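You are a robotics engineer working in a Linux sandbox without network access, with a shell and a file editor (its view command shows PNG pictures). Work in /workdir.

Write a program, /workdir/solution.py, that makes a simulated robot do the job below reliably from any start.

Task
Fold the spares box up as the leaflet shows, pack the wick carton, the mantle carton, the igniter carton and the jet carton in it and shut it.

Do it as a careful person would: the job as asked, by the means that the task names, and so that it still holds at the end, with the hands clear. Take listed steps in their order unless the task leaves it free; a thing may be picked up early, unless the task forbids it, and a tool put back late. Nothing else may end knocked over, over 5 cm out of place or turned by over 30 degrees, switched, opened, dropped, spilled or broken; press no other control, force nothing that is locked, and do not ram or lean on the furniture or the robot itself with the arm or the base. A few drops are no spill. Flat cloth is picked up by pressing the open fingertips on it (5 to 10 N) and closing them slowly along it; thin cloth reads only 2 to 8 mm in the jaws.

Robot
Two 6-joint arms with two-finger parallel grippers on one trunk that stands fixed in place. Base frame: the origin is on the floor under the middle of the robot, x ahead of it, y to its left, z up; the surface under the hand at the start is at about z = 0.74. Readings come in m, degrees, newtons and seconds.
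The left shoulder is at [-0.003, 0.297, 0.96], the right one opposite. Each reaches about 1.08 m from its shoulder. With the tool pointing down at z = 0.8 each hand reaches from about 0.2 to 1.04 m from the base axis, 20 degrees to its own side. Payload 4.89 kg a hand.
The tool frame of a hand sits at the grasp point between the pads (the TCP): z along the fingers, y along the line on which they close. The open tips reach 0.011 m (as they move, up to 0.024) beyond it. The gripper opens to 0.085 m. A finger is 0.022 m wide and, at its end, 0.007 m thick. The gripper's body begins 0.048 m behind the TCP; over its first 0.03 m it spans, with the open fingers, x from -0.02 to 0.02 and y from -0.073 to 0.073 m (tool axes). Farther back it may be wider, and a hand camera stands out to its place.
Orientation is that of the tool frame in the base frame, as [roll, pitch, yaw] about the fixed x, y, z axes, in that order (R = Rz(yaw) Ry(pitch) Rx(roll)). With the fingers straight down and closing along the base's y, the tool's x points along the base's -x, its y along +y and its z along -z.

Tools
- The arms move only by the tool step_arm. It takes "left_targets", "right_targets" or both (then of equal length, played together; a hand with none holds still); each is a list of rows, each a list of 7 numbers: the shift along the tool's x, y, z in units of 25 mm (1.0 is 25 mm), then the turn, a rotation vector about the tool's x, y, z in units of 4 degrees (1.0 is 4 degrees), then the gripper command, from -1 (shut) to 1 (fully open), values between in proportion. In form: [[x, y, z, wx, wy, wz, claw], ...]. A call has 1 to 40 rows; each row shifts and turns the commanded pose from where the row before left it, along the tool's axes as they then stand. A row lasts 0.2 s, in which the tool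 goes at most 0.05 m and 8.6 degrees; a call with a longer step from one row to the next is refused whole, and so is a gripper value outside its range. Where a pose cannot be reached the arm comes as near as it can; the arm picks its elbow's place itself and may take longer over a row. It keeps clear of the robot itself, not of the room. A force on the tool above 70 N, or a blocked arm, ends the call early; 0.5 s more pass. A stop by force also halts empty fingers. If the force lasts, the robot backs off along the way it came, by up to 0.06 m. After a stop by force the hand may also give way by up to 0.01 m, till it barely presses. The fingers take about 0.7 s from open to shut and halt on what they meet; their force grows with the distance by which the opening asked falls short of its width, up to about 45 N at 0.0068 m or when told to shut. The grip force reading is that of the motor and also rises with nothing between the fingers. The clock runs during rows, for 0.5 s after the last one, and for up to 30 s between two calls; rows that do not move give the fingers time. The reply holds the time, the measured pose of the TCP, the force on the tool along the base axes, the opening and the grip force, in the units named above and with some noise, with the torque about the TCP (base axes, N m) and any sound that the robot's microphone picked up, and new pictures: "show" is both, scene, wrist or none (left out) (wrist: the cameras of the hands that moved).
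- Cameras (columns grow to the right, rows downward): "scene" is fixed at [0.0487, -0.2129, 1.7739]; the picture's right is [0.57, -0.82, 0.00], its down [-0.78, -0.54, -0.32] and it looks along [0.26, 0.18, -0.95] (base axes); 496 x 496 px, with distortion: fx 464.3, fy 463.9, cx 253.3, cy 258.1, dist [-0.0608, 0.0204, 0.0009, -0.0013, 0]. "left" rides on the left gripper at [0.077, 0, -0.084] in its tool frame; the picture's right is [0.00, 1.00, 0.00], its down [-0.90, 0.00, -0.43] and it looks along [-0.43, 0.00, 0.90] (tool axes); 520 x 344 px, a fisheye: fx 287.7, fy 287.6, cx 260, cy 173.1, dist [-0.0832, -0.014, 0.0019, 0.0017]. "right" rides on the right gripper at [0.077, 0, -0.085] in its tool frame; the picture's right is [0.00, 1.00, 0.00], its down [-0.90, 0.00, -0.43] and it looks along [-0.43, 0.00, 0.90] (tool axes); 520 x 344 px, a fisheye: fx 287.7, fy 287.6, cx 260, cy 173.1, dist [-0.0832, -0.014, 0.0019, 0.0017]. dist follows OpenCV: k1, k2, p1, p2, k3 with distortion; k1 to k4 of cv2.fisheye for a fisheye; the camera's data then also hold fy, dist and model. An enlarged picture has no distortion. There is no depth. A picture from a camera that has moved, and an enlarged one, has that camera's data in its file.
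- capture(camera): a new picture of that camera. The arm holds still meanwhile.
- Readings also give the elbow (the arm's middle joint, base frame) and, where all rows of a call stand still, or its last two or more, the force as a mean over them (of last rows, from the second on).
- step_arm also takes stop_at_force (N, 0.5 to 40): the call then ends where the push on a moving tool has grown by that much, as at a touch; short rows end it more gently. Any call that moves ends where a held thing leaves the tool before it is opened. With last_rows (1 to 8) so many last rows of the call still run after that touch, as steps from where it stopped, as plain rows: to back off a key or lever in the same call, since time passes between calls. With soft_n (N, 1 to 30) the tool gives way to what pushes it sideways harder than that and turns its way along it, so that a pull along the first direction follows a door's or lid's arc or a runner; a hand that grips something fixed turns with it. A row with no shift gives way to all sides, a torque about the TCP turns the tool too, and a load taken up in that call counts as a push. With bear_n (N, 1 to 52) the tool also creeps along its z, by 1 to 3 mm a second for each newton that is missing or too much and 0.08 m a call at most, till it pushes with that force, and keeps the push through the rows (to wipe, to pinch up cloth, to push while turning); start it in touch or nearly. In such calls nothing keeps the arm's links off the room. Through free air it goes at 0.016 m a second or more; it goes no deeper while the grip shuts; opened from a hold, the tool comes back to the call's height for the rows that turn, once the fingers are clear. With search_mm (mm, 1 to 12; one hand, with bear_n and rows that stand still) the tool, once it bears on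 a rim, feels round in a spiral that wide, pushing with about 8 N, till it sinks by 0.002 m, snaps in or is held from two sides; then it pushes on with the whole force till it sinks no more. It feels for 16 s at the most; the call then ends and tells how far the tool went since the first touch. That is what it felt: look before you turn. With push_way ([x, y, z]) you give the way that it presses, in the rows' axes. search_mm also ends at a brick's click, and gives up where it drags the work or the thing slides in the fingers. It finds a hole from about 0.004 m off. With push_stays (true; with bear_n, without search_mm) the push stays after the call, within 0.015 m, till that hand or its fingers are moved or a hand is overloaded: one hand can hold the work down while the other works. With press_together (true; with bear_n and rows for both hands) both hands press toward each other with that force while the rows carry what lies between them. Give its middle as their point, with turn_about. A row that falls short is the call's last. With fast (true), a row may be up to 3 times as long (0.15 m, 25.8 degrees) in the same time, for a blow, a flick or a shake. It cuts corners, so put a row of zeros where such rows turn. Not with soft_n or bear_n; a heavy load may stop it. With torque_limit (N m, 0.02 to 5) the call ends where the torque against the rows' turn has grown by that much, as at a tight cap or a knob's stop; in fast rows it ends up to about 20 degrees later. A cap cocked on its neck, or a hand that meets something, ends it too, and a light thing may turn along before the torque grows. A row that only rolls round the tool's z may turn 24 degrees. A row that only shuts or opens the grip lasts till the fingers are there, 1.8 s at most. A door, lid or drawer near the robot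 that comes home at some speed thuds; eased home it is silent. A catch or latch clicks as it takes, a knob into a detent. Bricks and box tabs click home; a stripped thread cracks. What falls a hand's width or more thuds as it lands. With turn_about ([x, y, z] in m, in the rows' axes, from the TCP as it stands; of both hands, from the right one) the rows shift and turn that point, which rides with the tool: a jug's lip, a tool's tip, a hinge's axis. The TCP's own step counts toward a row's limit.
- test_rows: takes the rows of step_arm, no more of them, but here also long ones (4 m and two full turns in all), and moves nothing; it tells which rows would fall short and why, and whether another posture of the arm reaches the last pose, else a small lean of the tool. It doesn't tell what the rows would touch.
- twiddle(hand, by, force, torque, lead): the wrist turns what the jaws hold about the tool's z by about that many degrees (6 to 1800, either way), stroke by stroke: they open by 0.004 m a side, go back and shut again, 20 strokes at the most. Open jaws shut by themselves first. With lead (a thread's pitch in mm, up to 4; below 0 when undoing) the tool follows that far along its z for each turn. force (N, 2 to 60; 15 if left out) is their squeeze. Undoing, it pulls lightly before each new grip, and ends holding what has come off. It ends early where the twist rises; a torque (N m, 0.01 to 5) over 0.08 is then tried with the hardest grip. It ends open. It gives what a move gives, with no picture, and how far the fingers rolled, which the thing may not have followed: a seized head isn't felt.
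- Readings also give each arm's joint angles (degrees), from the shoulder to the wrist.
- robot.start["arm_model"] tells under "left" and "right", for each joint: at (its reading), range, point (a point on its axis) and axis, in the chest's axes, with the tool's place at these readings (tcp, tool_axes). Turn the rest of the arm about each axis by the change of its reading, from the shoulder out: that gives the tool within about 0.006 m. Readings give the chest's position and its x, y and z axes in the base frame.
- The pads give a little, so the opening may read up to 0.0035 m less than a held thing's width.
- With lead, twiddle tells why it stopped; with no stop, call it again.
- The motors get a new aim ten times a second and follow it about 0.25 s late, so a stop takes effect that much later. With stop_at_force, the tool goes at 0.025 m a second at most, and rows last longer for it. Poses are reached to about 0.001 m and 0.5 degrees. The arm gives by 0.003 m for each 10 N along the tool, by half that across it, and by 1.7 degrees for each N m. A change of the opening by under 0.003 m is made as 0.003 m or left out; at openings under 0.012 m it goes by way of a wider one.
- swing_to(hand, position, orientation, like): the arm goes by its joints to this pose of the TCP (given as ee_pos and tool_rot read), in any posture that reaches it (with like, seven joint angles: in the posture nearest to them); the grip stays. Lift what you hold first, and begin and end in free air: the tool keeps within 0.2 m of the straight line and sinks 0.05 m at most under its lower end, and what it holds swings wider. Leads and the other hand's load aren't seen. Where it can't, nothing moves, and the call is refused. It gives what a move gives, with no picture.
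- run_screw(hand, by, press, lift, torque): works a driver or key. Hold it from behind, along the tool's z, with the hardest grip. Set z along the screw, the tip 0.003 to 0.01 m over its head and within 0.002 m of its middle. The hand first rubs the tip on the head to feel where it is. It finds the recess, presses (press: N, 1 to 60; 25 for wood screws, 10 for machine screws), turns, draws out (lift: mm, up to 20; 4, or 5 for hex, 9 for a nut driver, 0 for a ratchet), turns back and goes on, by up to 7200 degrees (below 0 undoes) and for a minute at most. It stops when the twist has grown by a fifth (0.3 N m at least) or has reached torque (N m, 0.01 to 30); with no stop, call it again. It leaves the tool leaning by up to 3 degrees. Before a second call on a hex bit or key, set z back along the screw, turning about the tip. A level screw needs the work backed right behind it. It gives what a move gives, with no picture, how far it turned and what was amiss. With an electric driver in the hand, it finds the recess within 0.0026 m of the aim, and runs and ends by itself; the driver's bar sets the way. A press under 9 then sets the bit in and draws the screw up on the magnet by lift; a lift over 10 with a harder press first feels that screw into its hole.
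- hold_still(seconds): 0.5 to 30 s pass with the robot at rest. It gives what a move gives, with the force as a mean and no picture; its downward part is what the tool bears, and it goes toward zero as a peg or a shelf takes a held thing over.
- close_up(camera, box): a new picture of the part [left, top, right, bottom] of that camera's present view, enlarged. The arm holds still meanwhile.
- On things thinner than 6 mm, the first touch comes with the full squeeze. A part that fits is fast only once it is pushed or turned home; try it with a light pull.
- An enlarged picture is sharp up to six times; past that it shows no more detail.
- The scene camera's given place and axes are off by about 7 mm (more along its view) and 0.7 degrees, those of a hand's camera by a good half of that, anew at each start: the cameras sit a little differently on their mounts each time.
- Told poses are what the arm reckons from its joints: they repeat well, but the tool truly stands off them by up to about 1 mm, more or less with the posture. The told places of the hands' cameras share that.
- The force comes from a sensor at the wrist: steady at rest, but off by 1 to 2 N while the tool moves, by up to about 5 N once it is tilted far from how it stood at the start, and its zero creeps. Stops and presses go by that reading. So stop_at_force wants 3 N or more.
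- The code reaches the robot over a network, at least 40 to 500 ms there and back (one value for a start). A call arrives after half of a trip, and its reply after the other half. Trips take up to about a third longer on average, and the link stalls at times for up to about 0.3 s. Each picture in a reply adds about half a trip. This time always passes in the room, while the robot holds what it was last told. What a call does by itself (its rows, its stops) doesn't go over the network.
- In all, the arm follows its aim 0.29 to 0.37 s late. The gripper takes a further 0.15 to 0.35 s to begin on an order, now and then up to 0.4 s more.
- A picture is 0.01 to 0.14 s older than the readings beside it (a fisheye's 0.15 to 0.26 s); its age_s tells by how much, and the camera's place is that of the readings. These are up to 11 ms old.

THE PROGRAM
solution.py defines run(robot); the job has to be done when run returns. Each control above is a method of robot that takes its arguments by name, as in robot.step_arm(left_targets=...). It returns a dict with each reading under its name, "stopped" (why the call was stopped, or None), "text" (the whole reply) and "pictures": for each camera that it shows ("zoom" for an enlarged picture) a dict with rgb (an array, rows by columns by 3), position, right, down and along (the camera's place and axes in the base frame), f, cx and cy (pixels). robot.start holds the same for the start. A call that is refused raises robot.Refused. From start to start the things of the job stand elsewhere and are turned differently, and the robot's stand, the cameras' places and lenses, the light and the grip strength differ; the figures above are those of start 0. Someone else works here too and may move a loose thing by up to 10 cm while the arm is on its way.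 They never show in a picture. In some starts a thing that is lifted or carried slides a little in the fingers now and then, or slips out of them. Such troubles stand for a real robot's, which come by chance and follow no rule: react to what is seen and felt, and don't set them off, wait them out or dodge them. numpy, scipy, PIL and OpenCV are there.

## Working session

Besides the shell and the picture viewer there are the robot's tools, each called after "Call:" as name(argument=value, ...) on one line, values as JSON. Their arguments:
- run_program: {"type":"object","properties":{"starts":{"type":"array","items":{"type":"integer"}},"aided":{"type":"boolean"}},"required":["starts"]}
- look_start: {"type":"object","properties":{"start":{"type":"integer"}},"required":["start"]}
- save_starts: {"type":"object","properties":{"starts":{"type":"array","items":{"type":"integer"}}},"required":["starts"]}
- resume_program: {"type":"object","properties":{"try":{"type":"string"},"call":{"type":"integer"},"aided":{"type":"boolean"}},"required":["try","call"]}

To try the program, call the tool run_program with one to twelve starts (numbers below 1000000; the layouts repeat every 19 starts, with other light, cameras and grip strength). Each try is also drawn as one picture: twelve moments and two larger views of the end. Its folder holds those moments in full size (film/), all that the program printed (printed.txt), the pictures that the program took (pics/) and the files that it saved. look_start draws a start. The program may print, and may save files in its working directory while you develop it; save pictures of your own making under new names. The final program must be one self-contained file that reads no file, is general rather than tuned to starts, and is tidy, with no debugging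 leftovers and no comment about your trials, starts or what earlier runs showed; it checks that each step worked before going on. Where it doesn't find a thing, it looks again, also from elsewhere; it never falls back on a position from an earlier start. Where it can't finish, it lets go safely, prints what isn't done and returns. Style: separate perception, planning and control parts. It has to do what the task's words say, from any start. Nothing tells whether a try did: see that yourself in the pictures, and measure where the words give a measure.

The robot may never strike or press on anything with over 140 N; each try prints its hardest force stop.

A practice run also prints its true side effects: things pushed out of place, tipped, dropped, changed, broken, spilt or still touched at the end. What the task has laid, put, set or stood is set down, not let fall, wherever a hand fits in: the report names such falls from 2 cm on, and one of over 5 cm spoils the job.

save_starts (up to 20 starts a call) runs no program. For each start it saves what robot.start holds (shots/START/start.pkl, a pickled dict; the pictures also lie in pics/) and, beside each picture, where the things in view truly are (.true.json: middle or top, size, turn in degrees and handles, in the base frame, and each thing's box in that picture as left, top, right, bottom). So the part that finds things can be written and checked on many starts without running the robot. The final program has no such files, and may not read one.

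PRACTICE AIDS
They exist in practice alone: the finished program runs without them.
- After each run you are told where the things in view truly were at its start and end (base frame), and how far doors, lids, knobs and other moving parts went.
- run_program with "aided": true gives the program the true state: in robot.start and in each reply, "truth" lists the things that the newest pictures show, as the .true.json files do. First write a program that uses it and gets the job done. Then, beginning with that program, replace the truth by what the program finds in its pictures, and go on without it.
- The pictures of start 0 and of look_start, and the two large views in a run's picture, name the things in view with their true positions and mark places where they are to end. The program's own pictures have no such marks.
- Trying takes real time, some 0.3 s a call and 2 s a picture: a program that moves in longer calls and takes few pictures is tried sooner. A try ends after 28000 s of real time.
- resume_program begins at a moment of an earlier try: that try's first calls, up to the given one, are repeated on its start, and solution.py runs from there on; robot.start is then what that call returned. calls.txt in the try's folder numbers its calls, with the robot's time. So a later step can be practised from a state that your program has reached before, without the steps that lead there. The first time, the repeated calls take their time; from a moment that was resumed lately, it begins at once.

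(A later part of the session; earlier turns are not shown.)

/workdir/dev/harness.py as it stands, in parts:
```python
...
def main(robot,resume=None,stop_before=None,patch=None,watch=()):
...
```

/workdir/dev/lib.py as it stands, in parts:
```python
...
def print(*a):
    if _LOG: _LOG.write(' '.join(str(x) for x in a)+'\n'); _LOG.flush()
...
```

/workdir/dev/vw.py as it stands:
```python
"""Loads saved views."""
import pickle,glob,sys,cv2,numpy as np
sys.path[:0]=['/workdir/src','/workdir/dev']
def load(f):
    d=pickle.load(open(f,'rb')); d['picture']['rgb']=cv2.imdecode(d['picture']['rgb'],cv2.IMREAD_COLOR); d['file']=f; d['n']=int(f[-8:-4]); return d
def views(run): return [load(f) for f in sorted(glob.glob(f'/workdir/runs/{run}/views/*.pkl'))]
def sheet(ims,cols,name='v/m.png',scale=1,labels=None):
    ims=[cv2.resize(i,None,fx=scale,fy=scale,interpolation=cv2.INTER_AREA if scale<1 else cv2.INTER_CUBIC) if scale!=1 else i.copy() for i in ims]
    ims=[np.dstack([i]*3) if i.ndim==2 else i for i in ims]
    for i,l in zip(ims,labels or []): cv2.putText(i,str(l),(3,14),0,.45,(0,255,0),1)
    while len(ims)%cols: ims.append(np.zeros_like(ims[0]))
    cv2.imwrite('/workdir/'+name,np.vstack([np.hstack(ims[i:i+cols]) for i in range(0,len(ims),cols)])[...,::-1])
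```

View /workdir/v/m.png

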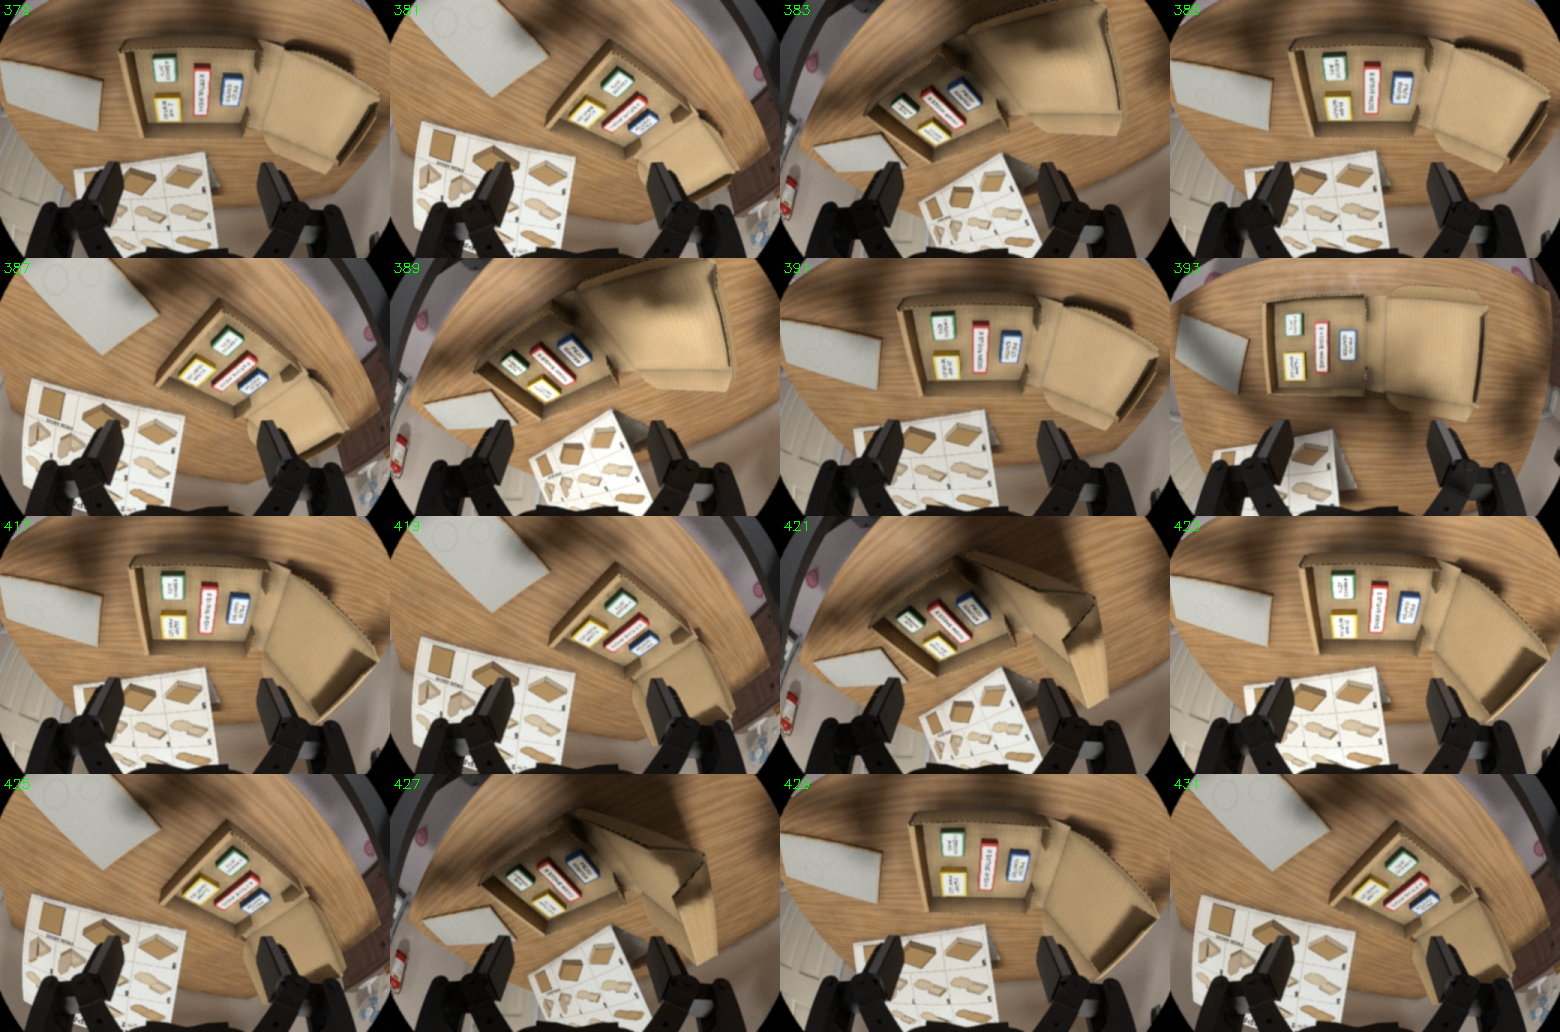

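```bash
cd /workdir; sed -n '/=== roll/,$p' runs/043_start0/log.txt | cut -c1-250 | grep -v 'travel\|view\.\|park' | head -64; echo; echo '### start 2 for comparison'; sed -n '/=== roll/,/=== fold the back/p' runs/043_start2/log.txt | cut -c1-200 | grep -v 'travel\|view\.\|park' | tail -24
```

```text
=== roll the front wall over (call 139, clock 461, real 619)
   WAY 0 room 36
#141 roll_over.lever_up:151 |lF=(-0.1,-2.7,38.5) R[2] p=(1.0,-202.4,52.5) F=(-0.4,-0.6,0.2) g=29.5/0 
#142 lever_up.approach:100 |lF=(-0.3,-2.3,38.5) R[3] p=(1.2,-202.2,25.5) F=(-0.1,0.0,0.8) g=29.5/0 
#143 roll_over.lever_up:154 |lF=(-0.3,-2.4,38.6) R[4] p=(2.2,-202.8,23.5) F=(-0.6,-1.0,7.8) g=30.1/0 
#144 roll_over.lever_up:158 |lF=(-0.2,-2.2,38.4) R[5] p=(2.3,-195.5,23.7) F=(-1.3,-6.8,3.5) g=30.1/1 
#145 roll_over.lever_up:158 |lF=(-0.4,-1.7,38.6) R[3] p=(2.2,-195.3,23.7) F=(-1.7,-8.8,4.2) g=30.1/1 
#146 roll_over.lever_up:165 |lF=(0.0,0.9,38.2) R[40] p=(-9.3,-174.6,67.8) F=(0.4,-8.3,3.1) g=29.5/0 
#147 roll_over.lever_up:165 |lF=(0.1,0.7,38.0) R[14] p=(-9.2,-161.9,80.8) F=(0.3,-6.1,3.0) g=29.5/0 
#148 fold_front.roll_over:312 |lF=(0.0,0.9,38.2) R[34] p=(0.6,-76.6,68.2) F=(-0.2,-2.2,4.3) g=30.1/0 
#149 fold_front.roll_over:320 |lF=(0.3,0.7,38.2) R[15] p=(0.7,-90.7,64.5) F=(-1.0,0.9,3.9) g=44.0/1 
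#150 fold_front.roll_over:321 |lF=(0.0,0.5,38.0) R[13] p=(0.6,-84.6,33.3) F=(1.0,1.1,3.0) g=33.2/1 
#151 fold_front.pinch_inner_wall:326 R[6] p=(1.0,-86.7,31.2) F=(-0.7,-1.1,3.0) g=24.8/2 stopped in row 6 (right hand): the held thing left the tool; the comma
#152 pinch_inner_wall.after_stop:91 L[5] p=(0.2,58.7,26.6) F=(-1.0,0.8,41.4) g=0.0/35 
#153 fold_front.pinch_inner_wall:326 |lF=(-1.1,0.9,41.4) R[6] p=(0.6,-86.6,31.4) F=(2.6,-1.9,0.3) g=24.8/2 
#154 fold_front.pinch_inner_wall:328 |lF=(-0.9,1.7,40.9) R[3] p=(0.1,-93.5,33.2) F=(-2.2,-13.4,1.6) g=9.3/26 
#155 fold_front.pinch_inner_wall:331 |lF=(-0.7,1.8,41.0) R[5] p=(0.0,-93.7,33.2) F=(-1.8,-2.5,-0.1) g=9.3/26 
#156 pinch_inner_wall.grip:95 |lF=(-0.7,1.5,41.4) R[5] p=(-0.2,-93.0,33.8) F=(-0.5,0.0,0.3) g=30.4/0 
#157 pinch_inner_wall.lift_off:123 |lF=(-0.7,1.8,41.3) R[6] p=(-0.3,-92.9,94.1) F=(-0.3,-0.2,0.5) g=30.4/0 
#158 pinch_inner_wall.grip:95 |lF=(-0.6,1.5,41.4) R[5] p=(-0.6,-93.2,94.3) F=(-0.3,-0.6,0.4) g=0.0/33 
#159 fold_front:296 |lF=(-0.6,1.3,41.3) R[3] p=(-0.1,-92.0,77.5) F=(-0.3,-0.2,0.5) g=0.0/33 
#160 fold_front:297 |lF=(-1.6,-2.4,6.3) R[3] p=(0.2,-91.2,67.1) F=(-1.1,1.1,3.0) g=0.0/34 stopped in row 1 (right hand): the force on the tool changed by as muc
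#161 fold_front.after_stop:91 L[5] p=(0.5,59.0,26.7) F=(-1.1,4.7,40.5) g=0.0/35 
#162 fold_front:296 |lF=(-1.0,4.3,40.6) R[3] p=(-0.8,-93.3,76.4) F=(-0.4,-0.5,0.4) g=0.0/33 
#163 fold_front:297 R[3] p=(0.1,-92.2,67.2) F=(-0.8,-0.3,1.6) g=0.0/33 stopped in row 2 (right hand): the force on the tool changed by as muc
#164 fold_front.after_stop:91 L[6] p=(0.8,59.5,26.9) F=(1.4,6.0,39.9) g=0.0/34 
#165 fold_front:296 |lF=(1.4,6.0,39.9) R[3] p=(-0.4,-92.8,76.5) F=(0.1,-0.2,0.1) g=0.0/33 
#166 fold_front:297 R[3] p=(0.4,-90.7,67.1) F=(-1.1,0.0,3.6) g=0.0/34 stopped in row 2 (right hand): the force on the tool changed by as muc
#167 fold_front.after_stop:91 L[6] p=(1.1,60.0,26.9) F=(1.2,6.2,39.5) g=0.0/35 
#168 rise.lift_off:123 |lF=(1.0,6.0,39.5) R[5] p=(0.5,-91.7,99.1) F=(-0.5,-0.8,0.0) g=0.0/34 
     fit 1 clear pinned
     SEEN (0.4215,0.1422,-14.9) RS=88 LS=90 RF=90 LF=96 RB=84 LB=84 FW=34 WT=91 IW=86 moved (0.2,2.1,-0.6) ERR (-0.7,1.6,-0.3) LF:87 FW:51 IW:63
!!! Trouble with 'roll the front wall over': the front wall stands at only 34 degrees @ ['fold_front:301', 'check_fold:251']
#172 rise.lift_off:123 L[7] p=(0.5,56.3,98.2) F=(0.9,0.0,-1.0) g=0.0/36 
     fit 1 clear pinned
     SEEN (0.4218,0.1410,-14.8) RS=88 LS=90 RF=91 LF=99 RB=83 LB=82 FW=33 WT=89 IW=86 moved (0.6,-1.1,0.1) ERR (-0.1,-0.5,-0.2) RF:87 IW:63
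   WAY 0 room 38
#178 hold.press:106 L[1] p=(-0.4,57.7,77.2) F=(0.8,0.0,0.1) g=0.0/36 
#179 press.approach:100 L[4] p=(-0.1,58.0,32.6) F=(0.7,-0.5,-0.2) g=0.0/36 
#180 hold.press:110 L[6] p=(0.0,58.0,27.2) F=(-1.0,-0.9,10.7) g=0.0/35 
#181 hold.press:110 L[6] p=(0.1,58.5,26.7) F=(-5.8,-2.5,40.5) g=0.0/35 
#182 hold.press:114 L[3] p=(0.0,58.4,26.8) F=(-2.4,-0.2,39.6) g=0.0/35 
     fit 1 clear pinned
     SEEN (0.4221,0.1428,-14.8) RS=88 LS=90 RF=96 LF=102 RB=83 LB=82 FW=32 WT=88 IW=86 moved (-0.1,1.9,-0.1) ERR (-0.7,2.5,-0.2) RF:87 LF:87 FW:51 IW:63
#186 roll_over.approach:100 |lF=(-1.8,-0.3,39.3) R[5] p=(0.5,-206.2,30.0) F=(0.0,-0.4,0.1) g=30.1/0 
#187 fold_front.roll_over:316 R[40] p=(1.6,-109.8,65.1) F=(-1.7,-2.0,7.1) g=30.4/1 stopped in row 30 (left hand): the force on the tool passed its limit 
#188 roll_over.after_stop:91 L[5] p=(-0.1,57.7,26.7) F=(-4.5,2.3,42.4) g=0.0/35 |rF=(-0.8,-2.4,6.7) 
!!! Trouble with 'roll the front wall over': stopped in row 30 (left hand): the force on the tool passed its limit at 70 N (the readings are from after the stop); the commanded pose is now the measured one @ ['fold_front:291', 'roll_over:316', 'go:35
#189 rise.lift_off:123 |lF=(-4.4,1.9,42.4) R[5] p=(0.5,-110.9,96.9) F=(-0.5,-0.3,-0.2) g=30.1/0 
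#190 rise.lift_off:123 L[7] p=(0.2,57.5,99.7) F=(0.6,-0.5,-0.8) g=0.0/36 
     fit 1 clear pinned
     SEEN (0.4225,0.1422,-14.8) RS=88 LS=89 RF=98 LF=104 RB=83 LB=82 FW=40 WT=85 IW=85 moved (0.5,-0.5,0.1) ERR (0.2,-0.2,-0.1) RF:87 IW:63
   WAY 0 room 39
#196 hold.press:106 L[2] p=(0.2,58.9,77.0) F=(1.3,-0.4,-0.6) g=0.0/36 
#197 press.approach:100 L[4] p=(-0.0,58.6,32.4) F=(0.7,0.0,0.0) g=0.0/36 
#198 hold.press:110 L[6] p=(0.1,59.1,27.3) F=(-1.2,-0.5,10.5) g=0.0/35 
#199 hold.press:110 L[6] p=(0.2,59.4,26.8) F=(-3.9,-1.0,39.5) g=0.0/35 
#200 hold.press:114 L[3] p=(0.2,59.4,26.8) F=(-3.8,-1.2,39.4) g=0.0/35 
     fit 1 clear pinned
     SEEN (0.4229,0.1440,-14.8) RS=88 LS=89 RF=105 LF=104 RB=83 LB=82 FW=38 WT=84 IW=85 moved (-0.0,1.9,-0.1) ERR (-0.1,2.6,-0.1) RF:87 LF:87 FW:52 IW:63
#204 roll_over.approach:100 |lF=(-1.4,-0.2,39.5) R[5] p=(-0.2,-206.2,29.7) F=(-0.2,-0.4,0.0) g=30.1/0 
#205 fold_front.roll_over:316 |lF=(-2.0,0.1,39.2) R[40] p=(-0.1,-81.5,81.9) F=(0.0,-0.3,0.4) g=30.1/0 
#206 fold_front.roll_over:316 |lF=(-1.9,0.2,39.0) R[6] p=(-0.5,-76.5,68.1) F=(0.0,0.1,0.9) g=30.1/0 
#207 fold_front.roll_over:320 |lF=(-1.9,0.1,39.2) R[14] p=(-0.5,-90.6,64.0) F=(-0.2,0.0,0.0) g=44.0/0 

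### start 2 for comparison
#114 lever_up.approach:100 |lF=(-2.1,-0.6,38.5) R[3] p=(1.4,-203.3,25.5) F=(0.8,-0.4,-0.3) g=29.6/0 
#115 roll_over.lever_up:154 |lF=(-1.6,-0.5,38.6) R[4] p=(1.7,-202.7,23.9) F=(-1.0,-3.5,8.1) g=30.0/0 
#116 roll_over.lever_up:158 |lF=(-1.7,-0.1,38.5) R[5] p=(1.5,-195.7,24.0) F=(-0.3,-8.3,1.1) g=29.6/1 
#117 roll_over.lever_up:158 |lF=(-1.7,-0.1,38.3) R[3] p=(1.5,-195.4,24.1) F=(-2.1,-10.1,2.1) g=29.6/0 
#118 roll_over.lever_up:165 |lF=(-0.3,2.5,38.0) R[40] p=(-9.7,-174.6,68.5) F=(0.6,-7.4,0.6) g=29.2/0 
#119 roll_over.lever_up:165 |lF=(-0.1,2.6,38.0) R[14] p=(-10.4,-160.6,81.8) F=(-0.5,-4.6,1.1) g=29.2/0 
#120 fold_front.roll_over:312 |lF=(0.2,2.8,37.9) R[35] p=(-0.3,-76.4,68.6) F=(0.6,-3.0,4.5) g=29.6/0 
#121 fold_front.roll_over:320 |lF=(0.0,2.1,37.7) R[15] p=(-0.4,-90.0,64.3) F=(-0.8,0.8,2.7) g=44.1/0 
#122 fold_front.roll_over:321 |lF=(-0.2,2.2,38.1) R[13] p=(-0.1,-84.0,33.9) F=(1.5,1.3,3.8) g=33.2/1 
#123 fold_front.pinch_inner_wall:326 R[6] p=(0.2,-85.8,30.4) F=(1.2,1.3,0.6) g=32.3/0 stopped in row 6 (right hand): the held thing left the tool; the comma
#124 pinch_inner_wall.after_stop:91 L[5] p=(-0.0,59.4,26.8) F=(0.0,6.2,42.4) g=0.0/28 
#125 fold_front.pinch_inner_wall:326 |lF=(-0.2,5.9,42.3) R[6] p=(-0.4,-87.7,28.8) F=(-1.3,-2.4,-4.6) g=26.0/5 
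#126 fold_front.pinch_inner_wall:328 |lF=(0.3,7.5,41.9) R[3] p=(-0.4,-95.2,31.0) F=(-4.3,-17.5,-2.1) g=9.7/28 
#127 fold_front.pinch_inner_wall:331 |lF=(0.1,7.5,42.4) R[5] p=(-0.4,-95.4,31.0) F=(0.8,-4.0,-5.7) g=9.2/28 
#128 pinch_inner_wall.grip:95 |lF=(0.5,6.8,42.1) R[5] p=(-0.7,-95.6,31.2) F=(0.9,0.1,-0.8) g=30.0/0 
#129 pinch_inner_wall.lift_off:123 |lF=(0.5,6.8,42.3) R[6] p=(-1.4,-95.9,90.5) F=(0.8,-0.2,-1.0) g=30.0/0 
#130 pinch_inner_wall.grip:95 |lF=(0.4,6.6,41.9) R[5] p=(-1.8,-96.1,90.7) F=(0.8,-0.2,-0.7) g=0.0/28 
#131 fold_front:296 |lF=(0.5,6.1,42.0) R[3] p=(0.1,-92.1,77.8) F=(0.3,-0.6,-0.3) g=0.0/28 
#132 fold_front:297 R[3] p=(0.4,-90.8,67.3) F=(-0.4,0.8,2.0) g=0.0/29 stopped in row 1 (right hand): the force on the tool changed by as muc heard: click, click
#133 fold_front.after_stop:91 L[5] p=(0.5,59.7,26.8) F=(1.4,2.9,41.5) g=0.0/29 
#134 rise.lift_off:123 |lF=(1.3,3.0,41.8) R[5] p=(0.3,-93.7,99.0) F=(0.6,-0.4,-0.4) g=0.0/28 
     fit 1 clear pinned
     SEEN (0.4065,0.1319,-20.0) RS=89 LS=89 RF=90 LF=89 RB=84 LB=82 FW=90 WT=93 IW=86 moved (0.4,-2.4,-0.2) ERR (0.0,0.2,0.3) 
=== fold the back wall (call 136, clock 399, real 575)
```

```bash
cd /workdir; cat > solution.py <<'E'
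import sys; sys.path.insert(0,'/workdir/dev'); import harness
def patch(job,spy):
    a=job.attempt; job.attempt=lambda n,s:a(n,s,1); job.withdraw=lambda:None
def run(robot): harness.main(robot,resume=('043_start0',139),stop_before='back wall',patch=patch,watch=('pinch_inner_wall','fold_front','roll_over'))
E
sed -n '/=== pack the igniter/,/=== pack the jet/p' runs/043_start6/log.txt | cut -c1-220 | grep -v 'travel\|view\.\|park' | head -30; sed -n '/=== find/,/=== fold the sides/p' runs/043_start6/log.txt | cut -c1-220 | grep -v '^#'; grep -h -B3 -A2 'would meet' runs/043_start3/log.txt | cut -c1-300
```

```text
=== pack the igniter carton (call 320, clock 921, real 1231)
     CARTON igniter (66.3,-299.5) top 0.028 score 0.23 white 1.00 moved (-8.5,-3.7,1.0) ERR (0.0,1.4,0.8)
   TRANSFER right span 0.032 open 0.052 spot (-0.0,63.0)
#324 pack.approach:100 R[5] p=(66.8,-299.6,42.4) F=(0.8,0.0,3.0) g=52.6/0 stopped in row 4 (right hand): the force on the tool changed by as muc
!!! Trouble with 'pack the igniter carton': the right hand met something on its way @ ['pack:396', 'approach:101']
#325 rise.lift_off:123 R[6] p=(66.0,-300.1,99.0) F=(0.2,-0.1,-0.1) g=52.6/0 
     fit 1 clear pinned
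     SEEN (0.3860,0.1191,-7.8) RS=90 LS=90 RF=90 LF=90 RB=82 LB=82 FW=89 WT=93 IW=86 BW=29 LID=-4 FL=106 LW=47 RW=53 moved (0.4,-0.0,0.1) ERR (-1.0,0.8,-0.2) FL:101 LW:53
     CARTON igniter (17.4,-270.3) top 0.028 score 0.22 white 1.00 moved (-6.7,-1.3,-0.3) ERR (0.5,1.5,-0.0)
   TRANSFER right span 0.032 open 0.052 spot (-0.0,63.0)
#331 pack.approach:100 R[5] p=(18.1,-270.7,35.0) F=(-0.2,0.4,1.3) g=52.6/0 
#332 pack.grip:95 R[5] p=(18.1,-270.7,35.2) F=(-0.5,0.3,2.6) g=31.3/19 
#333 pack.carry:131 R[19] p=(-0.2,63.9,73.7) F=(-0.3,-0.3,0.6) g=31.3/19 
#334 pack.carry:132 R[7] p=(-0.6,63.7,27.7) F=(-0.1,-0.2,0.8) g=31.3/20 
#335 pack.grip:95 R[5] p=(-0.6,63.7,27.8) F=(-0.1,-0.1,1.0) g=39.6/0 
#336 rise.lift_off:123 R[7] p=(-0.9,64.1,100.2) F=(-0.8,0.2,0.0) g=39.6/0 
     fit 1 clear pinned
     SEEN (0.3859,0.1193,-7.8) RS=90 LS=90 RF=90 LF=90 RB=82 LB=82 FW=89 WT=93 IW=86 BW=29 LID=-4 FL=106 LW=47 RW=53 moved (-0.1,0.2,-0.1) ERR (-1.1,1.0,-0.3) FL:101 LW:53
     CARTON igniter (-1.3,63.6) top 0.02 score 0.20 white 1.00 moved (-0.7,0.1,0.2) ERR (-0.8,0.4,0.4)
=== pack the jet carton (call 340, clock 973, real 1279)
=== find the things (call 1, clock 1, real 0)
!!! Trouble with 'find the things': the views of the blank do not agree @ ['survey:158']
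     SEEN (0.3556,0.1802,14.4)  ERR (-0.7,0.9,-0.0) 
     mounts (-2.5,2.0,-9.3)(0.1,-0.5,-0.2) (0.7,-2.3,-1.3)(-0.1,-0.2,0.1) edge 0.185 cartons ['wick', 'mantle', 'igniter', 'jet']
      spares box leaflet (-0.8,1.2,0.7)
      spares board (1.6,0.9,0.6)
=== fold the sides up (call 55, clock 122, real 138)
#102 fold_ears:282 |lF=(-0.5,15.6,37.7) R[11] p=(-69.8,-119.1,103.0) F=(-0.2,0.5,-0.2) g=0.0/21 
#103 view.travel:46 |lF=(0.0,14.3,37.9) R[9] p=(23.2,-0.7,256.0) F=(0.0,0.3,0.1) g=84.7/0 
     fit 1 UNCLEAR pinned
#105 view.travel:46 |lF=(0.8,13.5,37.9) R[6] p=(-39.8,75.7,253.2) F=(0.0,-0.3,-0.7) g=84.7/0  right hand out of reach, approached as far as the arm can: row 4 (row 4: the arm would meet the other arm; short by 0.008 m and 1.0 degrees)
!!! Trouble with 'fold the ears in': an arm fell short of its pose @ ['fold_ears:284', 'check_fold:249', 'look:111', 'views:97', 'view:87', 'travel:46', 'move:74']
#106 park.travel:46 |lF=(-0.1,12.5,38.5) R[31] p=(-157.4,-618.7,316.9) F=(-0.3,0.6,-0.3) g=0.0/21 
```

Call:
resume_program(try="043_start0", call=139, aided=true)

```text
start 0: the program ran to its end; ended at 544 s after 26 calls; force stops 1, the hardest at 70 N; side effects: spares box is still touched; picture: runs/045_start0/film.png
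truly, at the start (base frame, m): spares box middle [0.351, 0.099, 0.741], turned 11.0 degrees; wick carton middle [0.452, -0.342, 0.759], turned -138.0 degrees; spares box inside top [0.35, 0.101, 0.743], turned 11.0 degrees; mantle carton middle [0.407, -0.293, 0.759], turned -138.0 degrees; igniter carton middle [0.359, -0.24, 0.759], turned -138.0 degrees; jet carton middle [0.313, -0.19, 0.759], turned -138.0 degrees; spares box leaflet middle [0.688, -0.096, 0.873], turned -79.0 degrees; spares box right front ear middle [0.483, 0.004, 0.741], turned to 0.0 degrees (shut 90.0, open 0.0); spares box right side middle [0.461, 0.12, 0.741], turned to 0.0 degrees (shut 90.0, open 0.0); spares board middle [0.381, -0.265, 0.745], turned -138.0 degrees; spares box front wall middle [0.372, -0.016, 0.741], turned to -0.0 degrees (shut 90.0, open 0.0); spares box wall top middle [0.377, -0.039, 0.741], turned to 0.0 degrees (shut 90.0, open 0.0); spares box inner wall middle [0.381, -0.062, 0.741], turned to 0.0 degrees (shut 90.0, open 0.0); spares box right back ear middle [0.439, 0.234, 0.741], turned to 0.0 degrees (shut 90.0, open 0.0); spares box left front ear middle [0.263, -0.038, 0.741], turned to 0.0 degrees (shut 90.0, open 0.0); spares box back wall middle [0.329, 0.214, 0.741], turned to -0.0 degrees (shut 90.0, open 0.0)
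truly, at the end (base frame, m): spares box middle [0.421, 0.14, 0.741], turned -15.0 degrees; wick carton middle [0.452, -0.342, 0.759], turned -138.0 degrees; spares box inside top [0.421, 0.142, 0.743], turned -15.0 degrees; mantle carton middle [0.407, -0.293, 0.759], turned -138.0 degrees; igniter carton middle [0.359, -0.24, 0.759], turned -138.0 degrees; jet carton middle [0.313, -0.19, 0.759], turned -138.0 degrees; spares box back wall middle [0.45, 0.254, 0.741], turned to 0.0 degrees (shut 90.0, open 0.0); spares box right back ear middle [0.511, 0.216, 0.762], turned to 83.7 degrees (shut 90.0, open 0.0); spares box left back ear middle [0.379, 0.251, 0.762], turned to 82.7 degrees (shut 90.0, open 0.0); spares box left side middle [0.332, 0.163, 0.762], turned to 90.1 degrees (shut 90.0, open 0.0); spares box right side middle [0.51, 0.117, 0.762], turned to 90.1 degrees (shut 90.0, open 0.0); spares box inner wall middle [0.398, 0.054, 0.762], turned to 85.2 degrees (shut 90.0, open 0.0); spares box wall top middle [0.397, 0.05, 0.782], turned to 93.8 degrees (shut 90.0, open 0.0); spares box front wall middle [0.397, 0.047, 0.762], turned to 89.3 degrees (shut 90.0, open 0.0); spares box left front ear middle [0.333, 0.067, 0.762], turned to 89.5 degrees (shut 90.0, open 0.0); spares box right front ear middle [0.462, 0.033, 0.762], turned to 89.5 degrees (shut 90.0, open 0.0)
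truly, parts that move: spares box right front ear turns from 90 (shut) to 0 (open) degrees: 0 at the start, -74.2 to 145.7 on the way, 89.5 at the end; spares box right side turns from 90 (shut) to 0 (open) degrees: 0 at the start, 0 to 159.2 on the way, 90.1 at the end; spares box front wall turns from 90 (shut) to 0 (open) degrees: -0 at the start, -0 to 90.7 on the way, 89.3 at the end; spares box wall top turns from 90 (shut) to 0 (open) degrees: 0 at the start, 0 to 97.4 on the way, 93.8 at the end; spares box inner wall turns from 90 (shut) to 0 (open) degrees: 0 at the start, 0 to 108.3 on the way, 85.2 at the end; spares box right back ear turns from 90 (shut) to 0 (open) degrees: 0 at the start, -74.1 to 143.7 on the way, 83.7 at the end; spares box left front ear turns from 90 (shut) to 0 (open) degrees: 0 at the start, -76.8 to 144 on the way, 89.5 at the end; spares box back wall turns from 90 (shut) to 0 (open) degrees: -0 at the start, -0 to -0 on the way, 0 at the end
```

```bash
cd /workdir; sed -n '/roll_over:312/,$p' runs/045_start0/log.txt | cut -c1-200 | grep -v 'travel\|view\.\|park' | sed 's/RS=.*LB=[0-9]*//' | head -50; grep -h 'fold_front:297' runs/043_start*/log.txt | cut -c1-190 | sed 's/stopped in row \(.\).*as muc/stop\1/'; grep -h 'pinch_inner_wall:331' runs/043_start*/log.txt | cut -c1-140
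```

```text
#149 fold_front.roll_over:312 |lF=(0.1,0.8,38.2) R[35] p=(0.0,-77.3,69.0) F=(-1.2,-3.0,4.7) g=30.1/1 
       seen (0.4205,0.1400,-14.6)  FW=91 WT=76 IW=11
#150 fold_front.roll_over:320 |lF=(0.5,0.5,38.0) R[15] p=(-0.3,-90.7,64.7) F=(-1.8,0.8,3.4) g=44.0/1 
       seen (0.4205,0.1400,-14.6)  FW=90 WT=84 IW=7
#151 fold_front.roll_over:321 R[13] p=(0.2,-84.3,34.4) F=(0.1,1.8,1.9) g=32.5/2 stopped in row 13 (right hand): the held thing left the tool; the comm
       seen (0.4205,0.1401,-14.5)  FW=88 WT=97 IW=47
#152 roll_over.after_stop:91 L[5] p=(0.0,58.2,26.8) F=(-1.0,0.8,41.7) g=0.0/35 
#153 fold_front.roll_over:321 |lF=(-0.8,0.5,41.6) R[3] p=(0.6,-85.2,33.8) F=(1.0,1.9,2.6) g=32.5/2 
       seen (0.4205,0.1400,-14.5)  FW=88 WT=97 IW=48
#154 fold_front.pinch_inner_wall:326 |lF=(-0.8,0.5,41.4) R[6] p=(0.3,-87.7,31.8) F=(0.8,-2.8,2.6) g=23.9/5 
       seen (0.4205,0.1399,-14.5)  FW=88 WT=97 IW=59
#155 fold_front.pinch_inner_wall:328 |lF=(-0.7,1.3,41.2) R[3] p=(0.2,-93.9,32.9) F=(-1.7,-13.0,1.1) g=9.3/40 
       seen (0.4205,0.1402,-14.5)  FW=90 WT=72 IW=108
#156 fold_front.pinch_inner_wall:331 |lF=(-0.8,1.2,41.3) R[5] p=(0.2,-94.1,32.9) F=(1.9,0.3,-1.1) g=9.3/41 
       seen (0.4206,0.1403,-14.5)  FW=90 WT=72 IW=108
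#157 pinch_inner_wall.grip:95 |lF=(-0.7,1.5,41.7) R[5] p=(-0.1,-93.9,33.4) F=(0.1,0.2,0.3) g=30.1/0 
       seen (0.4206,0.1403,-14.5)  FW=90 WT=77 IW=102
#158 pinch_inner_wall.lift_off:123 |lF=(-0.9,1.4,41.7) R[6] p=(0.1,-94.5,93.6) F=(0.1,-0.5,0.3) g=30.1/0 
       seen (0.4206,0.1402,-14.6)  FW=89 WT=78 IW=101
#159 pinch_inner_wall.grip:95 |lF=(-0.7,1.2,41.6) R[5] p=(-0.4,-94.8,93.7) F=(0.0,-0.5,0.2) g=0.0/35 
       seen (0.4206,0.1402,-14.6)  FW=89 WT=78 IW=101
#160 fold_front:296 |lF=(-0.9,1.2,41.6) R[3] p=(-0.1,-92.5,77.0) F=(-0.2,-0.4,0.2) g=0.0/35 
       seen (0.4207,0.1402,-14.6)  FW=89 WT=78 IW=101
#161 fold_front:297 |lF=(-2.5,-1.1,7.7) R[3] p=(0.2,-91.8,67.3) F=(0.3,-0.7,0.6) g=0.0/35 stopped in row 1 (right hand): the force on the tool changed by as muc heard: click, click
       seen (0.4208,0.1404,-14.6)  FW=89 WT=94 IW=85
#162 fold_front.after_stop:91 L[6] p=(0.3,58.9,26.9) F=(0.6,2.3,40.6) g=0.0/35 
#163 rise.lift_off:123 |lF=(0.5,2.2,40.5) R[5] p=(-0.1,-91.7,99.4) F=(0.1,-0.4,0.4) g=0.0/36 
     fit 1 clear pinned
     SEEN (0.4216,0.1408,-14.6)  FW=88 WT=93 IW=86 moved (0.7,0.6,-0.3) ERR (0.5,0.6,-0.1) 
#160 fold_front:297 |lF=(-1.6,-2.4,6.3) R[3] p=(0.2,-91.2,67.1) F=(-1.1,1.1,3.0) g=0.0/34 stop1
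#163 fold_front:297 R[3] p=(0.1,-92.2,67.2) F=(-0.8,-0.3,1.6) g=0.0/33 stop2
#166 fold_front:297 R[3] p=(0.4,-90.7,67.1) F=(-1.1,0.0,3.6) g=0.0/34 stop2
#158 fold_front:297 R[3] p=(0.6,-91.0,68.2) F=(-0.5,-0.5,1.6) g=0.0/25 stop1 heard: click, click
#132 fold_front:297 R[3] p=(0.4,-90.8,67.3) F=(-0.4,0.8,2.0) g=0.0/29 stop1 heard: click, click
#207 fold_front:297 |lF=(0.1,0.9,6.5) R[3] p=(1.1,-90.0,66.2) F=(-0.9,-0.1,2.4) g=0.0/20 stop2 heard: click, click
#175 fold_front:297 |lF=(-3.2,-3.8,8.4) R[3] p=(-0.1,-91.8,66.6) F=(-1.1,-0.8,3.1) g=0.0/24 stop1 heard: click, click
#178 fold_front:297 |lF=(-3.2,-1.6,8.5) R[3] p=(0.8,-91.4,66.8) F=(0.7,1.7,1.4) g=0.0/21 stop1 heard: click, click
#188 fold_front:297 R[3] p=(0.6,-90.4,66.9) F=(-0.6,-0.2,3.6) g=0.0/34 stop1 heard: click, click
#165 fold_front:297 R[3] p=(0.9,-92.1,67.1) F=(-0.3,0.1,2.1) g=0.0/28 stop1 heard: click, click
#154 fold_front:297 |lF=(-2.4,-0.3,9.4) R[3] p=(0.7,-90.7,66.8) F=(-0.7,-0.2,-0.1) g=0.0/30 stop2 heard: click, click
#157 fold_front:297 R[3] p=(0.1,-90.4,66.8) F=(0.0,-0.8,2.9) g=0.0/21 stop1 heard: click, click
#155 fold_front.pinch_inner_wall:331 |lF=(-0.7,1.8,41.0) R[5] p=(0.0,-93.7,33.2) F=(-1.8,-2.5,-0.1) g=9.3/26 
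#153 fold_front.pinch_inner_wall:331 |lF=(2.0,4.4,38.3) R[4] p=(-0.4,-93.9,34.7) F=(-2.3,-2.9,0.0) g=9.3/24 
#127 fold_front.pinch_inner_wall:331 |lF=(0.1,7.5,42.4) R[5] p=(-0.4,-95.4,31.0) F=(0.8,-4.0,-5.7) g=9.2/28 
#202 fold_front.pinch_inner_wall:331 |lF=(-1.3,4.1,39.4) R[5] p=(0.4,-94.1,34.7) F=(1.0,-5.2,-0.5) g=9.2/25 
#170 fold_front.pinch_inner_wall:331 |lF=(-1.9,-0.6,38.7) R[4] p=(0.5,-93.8,32.7) F=(-3.0,-1.4,-1.4) g=9.2/26 
#173 fold_front.pinch_inner_wall:331 |lF=(-2.2,1.7,40.0) R[4] p=(-0.1,-93.9,34.0) F=(0.5,-3.9,2.7) g=9.6/26 
#183 fold_front.pinch_inner_wall:331 |lF=(-1.3,5.6,39.8) R[5] p=(0.1,-93.6,32.9) F=(-1.7,-5.4,-0.9) g=9.4/30 
#160 fold_front.pinch_inner_wall:331 |lF=(-2.2,5.4,38.0) R[4] p=(0.2,-94.1,33.0) F=(2.9,-4.1,1.2) g=9.2/16 
#149 fold_front.pinch_inner_wall:331 |lF=(-0.7,1.8,38.7) R[4] p=(0.8,-93.8,34.8) F=(-0.1,-3.1,3.2) g=9.3/28 
#152 fold_front.pinch_inner_wall:331 |lF=(0.3,5.4,40.2) R[5] p=(1.0,-94.3,34.1) F=(0.4,-6.9,-0.9) g=9.2/28 
```

```bash
cd /workdir; ls runs/043_start0/film runs/043_start0/views | tr '\n' ' '; sed -n '150,172p' runs/043_start0/calls.txt | cut -c1-260; cat > /tmp/a.py <<'E'
import sys; sys.path[:0]=['/workdir/dev']
from vw import *
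V=[v for v in views('043_start0') if v['n']>=130]
for v in V[:4]: print(v['n'],{k[11:]:round(t['now']) for k,t in v['truth'].items() if 'now' in t})
sheet([v['picture']['rgb'] for v in V][:4],2,scale=1.4,labels=[v['n'] for v in V])
E
python /tmp/a.py
```

```text
runs/043_start0/film: 00_0s.png 01_27s.png 02_63s.png 03_115s.png 04_163s.png 05_205s.png 06_258s.png 07_323s.png 08_410s.png 09_572s.png 10_706s.png 11_856s.png  runs/043_start0/views: 0006.pkl 0008.pkl 0011.pkl 0013.pkl 0015.pkl 0017.pkl 0019.pkl 0022.pkl 0024.pkl 0026.pkl 0028.pkl 0037.pkl 0049.pkl 0061.pkl 0065.pkl 0073.pkl 0081.pkl 0088.pkl 0095.pkl 0106.pkl 0115.pkl 0125.pkl 0132.pkl 0139.pkl 0170.pkl 0175.pkl 0184.pkl 0193.pkl 0202.pkl 0214.pkl 0223.pkl 0235.pkl 0237.pkl 0246.pkl 150 506.3 s step_arm
151 509.4 s step_arm
152 511.5 s step_arm
153 513.8 s step_arm
154 516.4 s step_arm
155 518.5 s step_arm
156 521.4 s step_arm
157 523.7 s step_arm
158 526.3 s step_arm
159 528.0 s step_arm
160 530.2 s step_arm
161 532.4 s step_arm
162 534.2 s step_arm
163 536.5 s step_arm
164 538.9 s step_arm
165 540.7 s step_arm
166 543.1 s step_arm
167 545.5 s step_arm
168 547.6 s step_arm
169 550.7 s step_arm
170 551.1 s capture
171 558.3 s step_arm
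172 560.9 s step_arm
132 {'back wall': 0, 'right back ear': 84, 'left back ear': 83, 'right side': 89, 'left side': 89, 'left front ear': 84, 'lid': 0, 'front wall': 0, 'wall top': 0, 'right lid wing': 0}
139 {'back wall': 0, 'right back ear': 84, 'left back ear': 83, 'right side': 89, 'left side': 89, 'right front ear': 85, 'left front ear': 84, 'lid': 0, 'front wall': 0, 'wall top': 0}
170 {'back wall': 0, 'right back ear': 84, 'left back ear': 83, 'right side': 90, 'left side': 90, 'inner wall': 63, 'right front ear': 87, 'left front ear': 87, 'front wall': 51, 'lid': 0}
175 {'right back ear': 84, 'left back ear': 83, 'back wall': 0, 'right side': 90, 'lid': 0, 'left side': 90, 'right lid wing': 0, 'inner wall': 63, 'left lid wing': 0, 'right front ear': 87}
```

View /workdir/v/m.png

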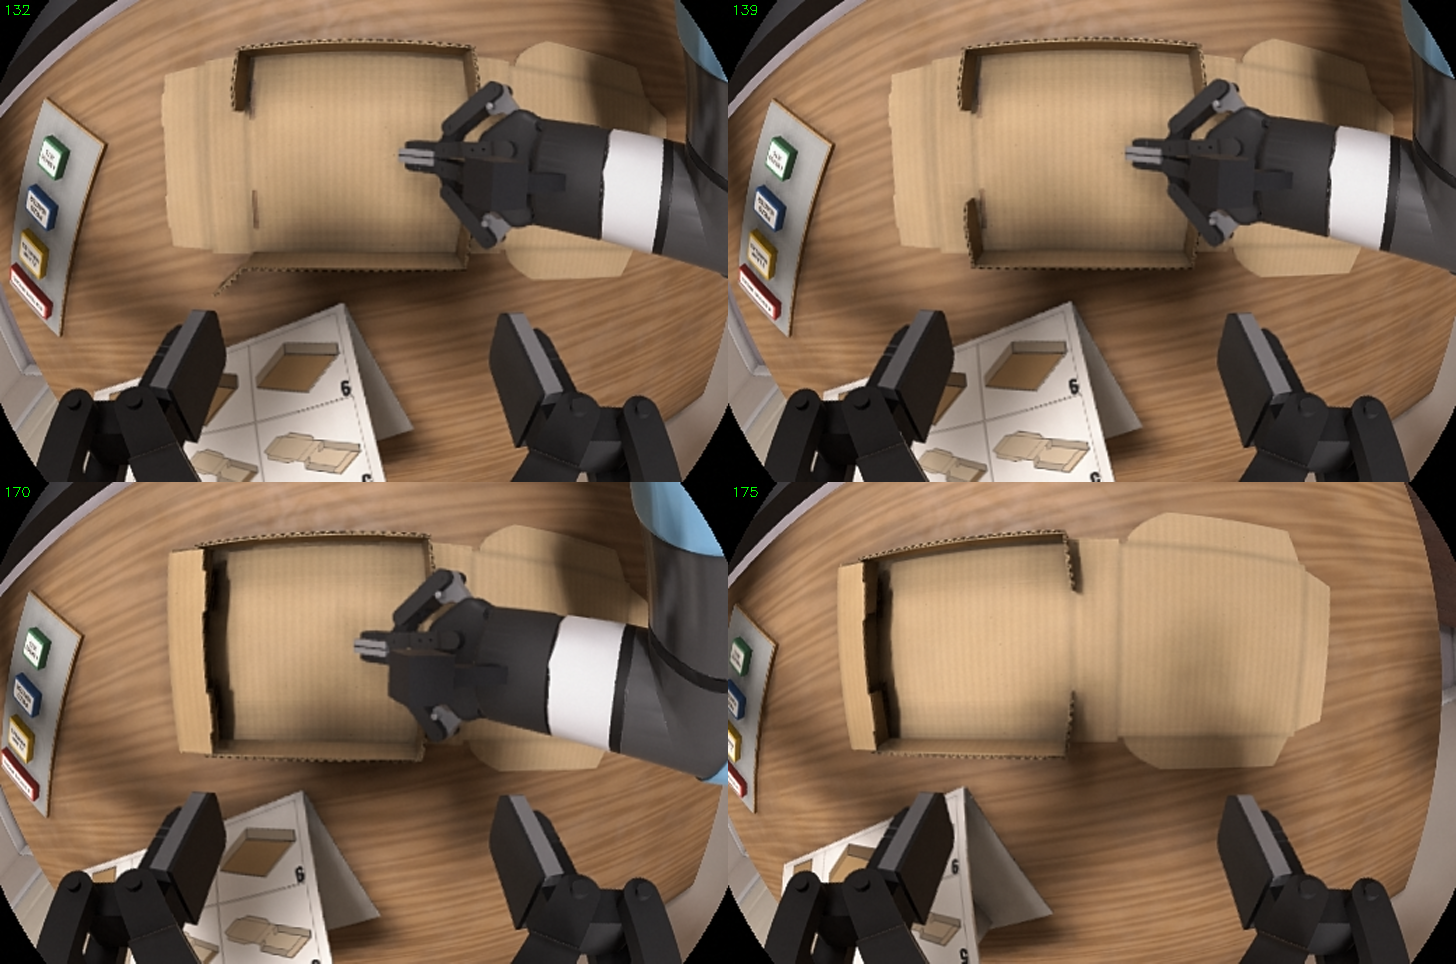

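```bash
cd /workdir; ls -d runs/044*; cat runs/044*/solution.py; cut -c1-170 runs/044*/log.txt | tail -32
```

```text
runs/044_start7
import sys; sys.path.insert(0,'/workdir/dev')
import harness; from harness import *
def run(robot):
    spy=Spy(robot); job=Job(spy); spy.job=job; job.scene.box=Box(Place(.5242,.2079,16.6)); sw=Sweep('left front ear',180)
    job.go('right',[sw.at(a) for a in np.linspace(-65,50,11)],rest=0)
    for a in range(60,125,6):
        job.go('right',[sw.at(a)],rest=1); r=spy.capture(camera='scene'); A=true_angles(spy.fresh)
        log(a,{k:A.get(k) for k in('left side','left front ear','left back ear','front wall')})
        if np.linalg.norm(job.hands.force('right'))>12: break
    spy.capture(camera='right'); spy.capture(camera='left')
#2 |lF=(-2.4,1.1,38.8) R[11] p=(-79.5,-125.8,37.9) F=(-0.8,-1.5,0.1) g=0.0/25 
#3 |lF=(-3.0,1.3,39.0) R[2] p=(-73.6,-123.1,37.7) F=(-0.9,-0.9,0.3) g=0.0/26 
60 {'left side': 92.0, 'left front ear': 58.4, 'left back ear': 85.3, 'front wall': 0.0}
#5 |lF=(-2.8,1.8,38.7) R[2] p=(-71.1,-120.7,38.0) F=(-1.4,-0.9,-0.1) g=0.0/25 
66 {'left side': 92.0, 'left front ear': 64.8, 'left back ear': 85.3, 'front wall': 0.0}
#7 |lF=(-2.6,1.3,38.6) R[2] p=(-67.6,-118.4,37.9) F=(-0.4,-0.6,0.2) g=0.0/26 
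72 {'left side': 92.1, 'left front ear': 71.4, 'left back ear': 85.3, 'front wall': 0.0}
#9 |lF=(-2.6,1.6,38.5) R[2] p=(-65.2,-114.9,37.8) F=(-0.2,-1.0,0.8) g=0.0/25 
78 {'left side': 92.1, 'left front ear': 78.3, 'left back ear': 85.3, 'front wall': 0.0}
#11 |lF=(-2.5,1.8,39.0) R[2] p=(-63.1,-111.5,37.9) F=(-0.8,-0.8,-0.4) g=0.0/25 
84 {'left side': 91.9, 'left front ear': 84.7, 'left back ear': 85.3, 'front wall': 0.0}
#13 |lF=(-2.2,1.4,38.7) R[2] p=(-61.3,-107.3,37.7) F=(-0.3,-1.1,0.1) g=0.0/25 
90 {'left side': 91.8, 'left front ear': 92.3, 'left back ear': 85.3, 'front wall': 0.0}
#15 |lF=(-2.7,1.9,38.2) R[2] p=(-60.1,-104.6,38.1) F=(0.2,-1.4,1.0) g=0.0/26 
96 {'left side': 91.8, 'left front ear': 99.1, 'left back ear': 85.3, 'front wall': 0.0}
#17 |lF=(-2.5,1.8,38.5) R[2] p=(-58.4,-101.7,37.8) F=(0.9,-0.4,0.8) g=0.0/25 
102 {'left side': 91.8, 'left front ear': 105.0, 'left back ear': 85.3, 'front wall': 0.0}
#19 |lF=(-2.7,1.7,38.6) R[2] p=(-57.7,-97.8,38.2) F=(-0.3,-0.4,0.2) g=0.0/25 
108 {'left side': 91.7, 'left front ear': 112.3, 'left back ear': 85.3, 'front wall': 0.0}
#21 |lF=(-2.6,1.8,38.9) R[2] p=(-57.4,-94.6,38.2) F=(0.0,-1.3,0.1) g=0.0/25 
114 {'left side': 91.5, 'left front ear': 118.1, 'left back ear': 85.3, 'front wall': 0.0}
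#23 |lF=(-2.0,1.8,38.4) R[2] p=(-57.0,-91.1,37.6) F=(0.6,-0.9,-0.1) g=0.0/25 
120 {'left side': 91.1, 'left front ear': 123.5, 'left back ear': 85.3, 'front wall': 0.0}
```

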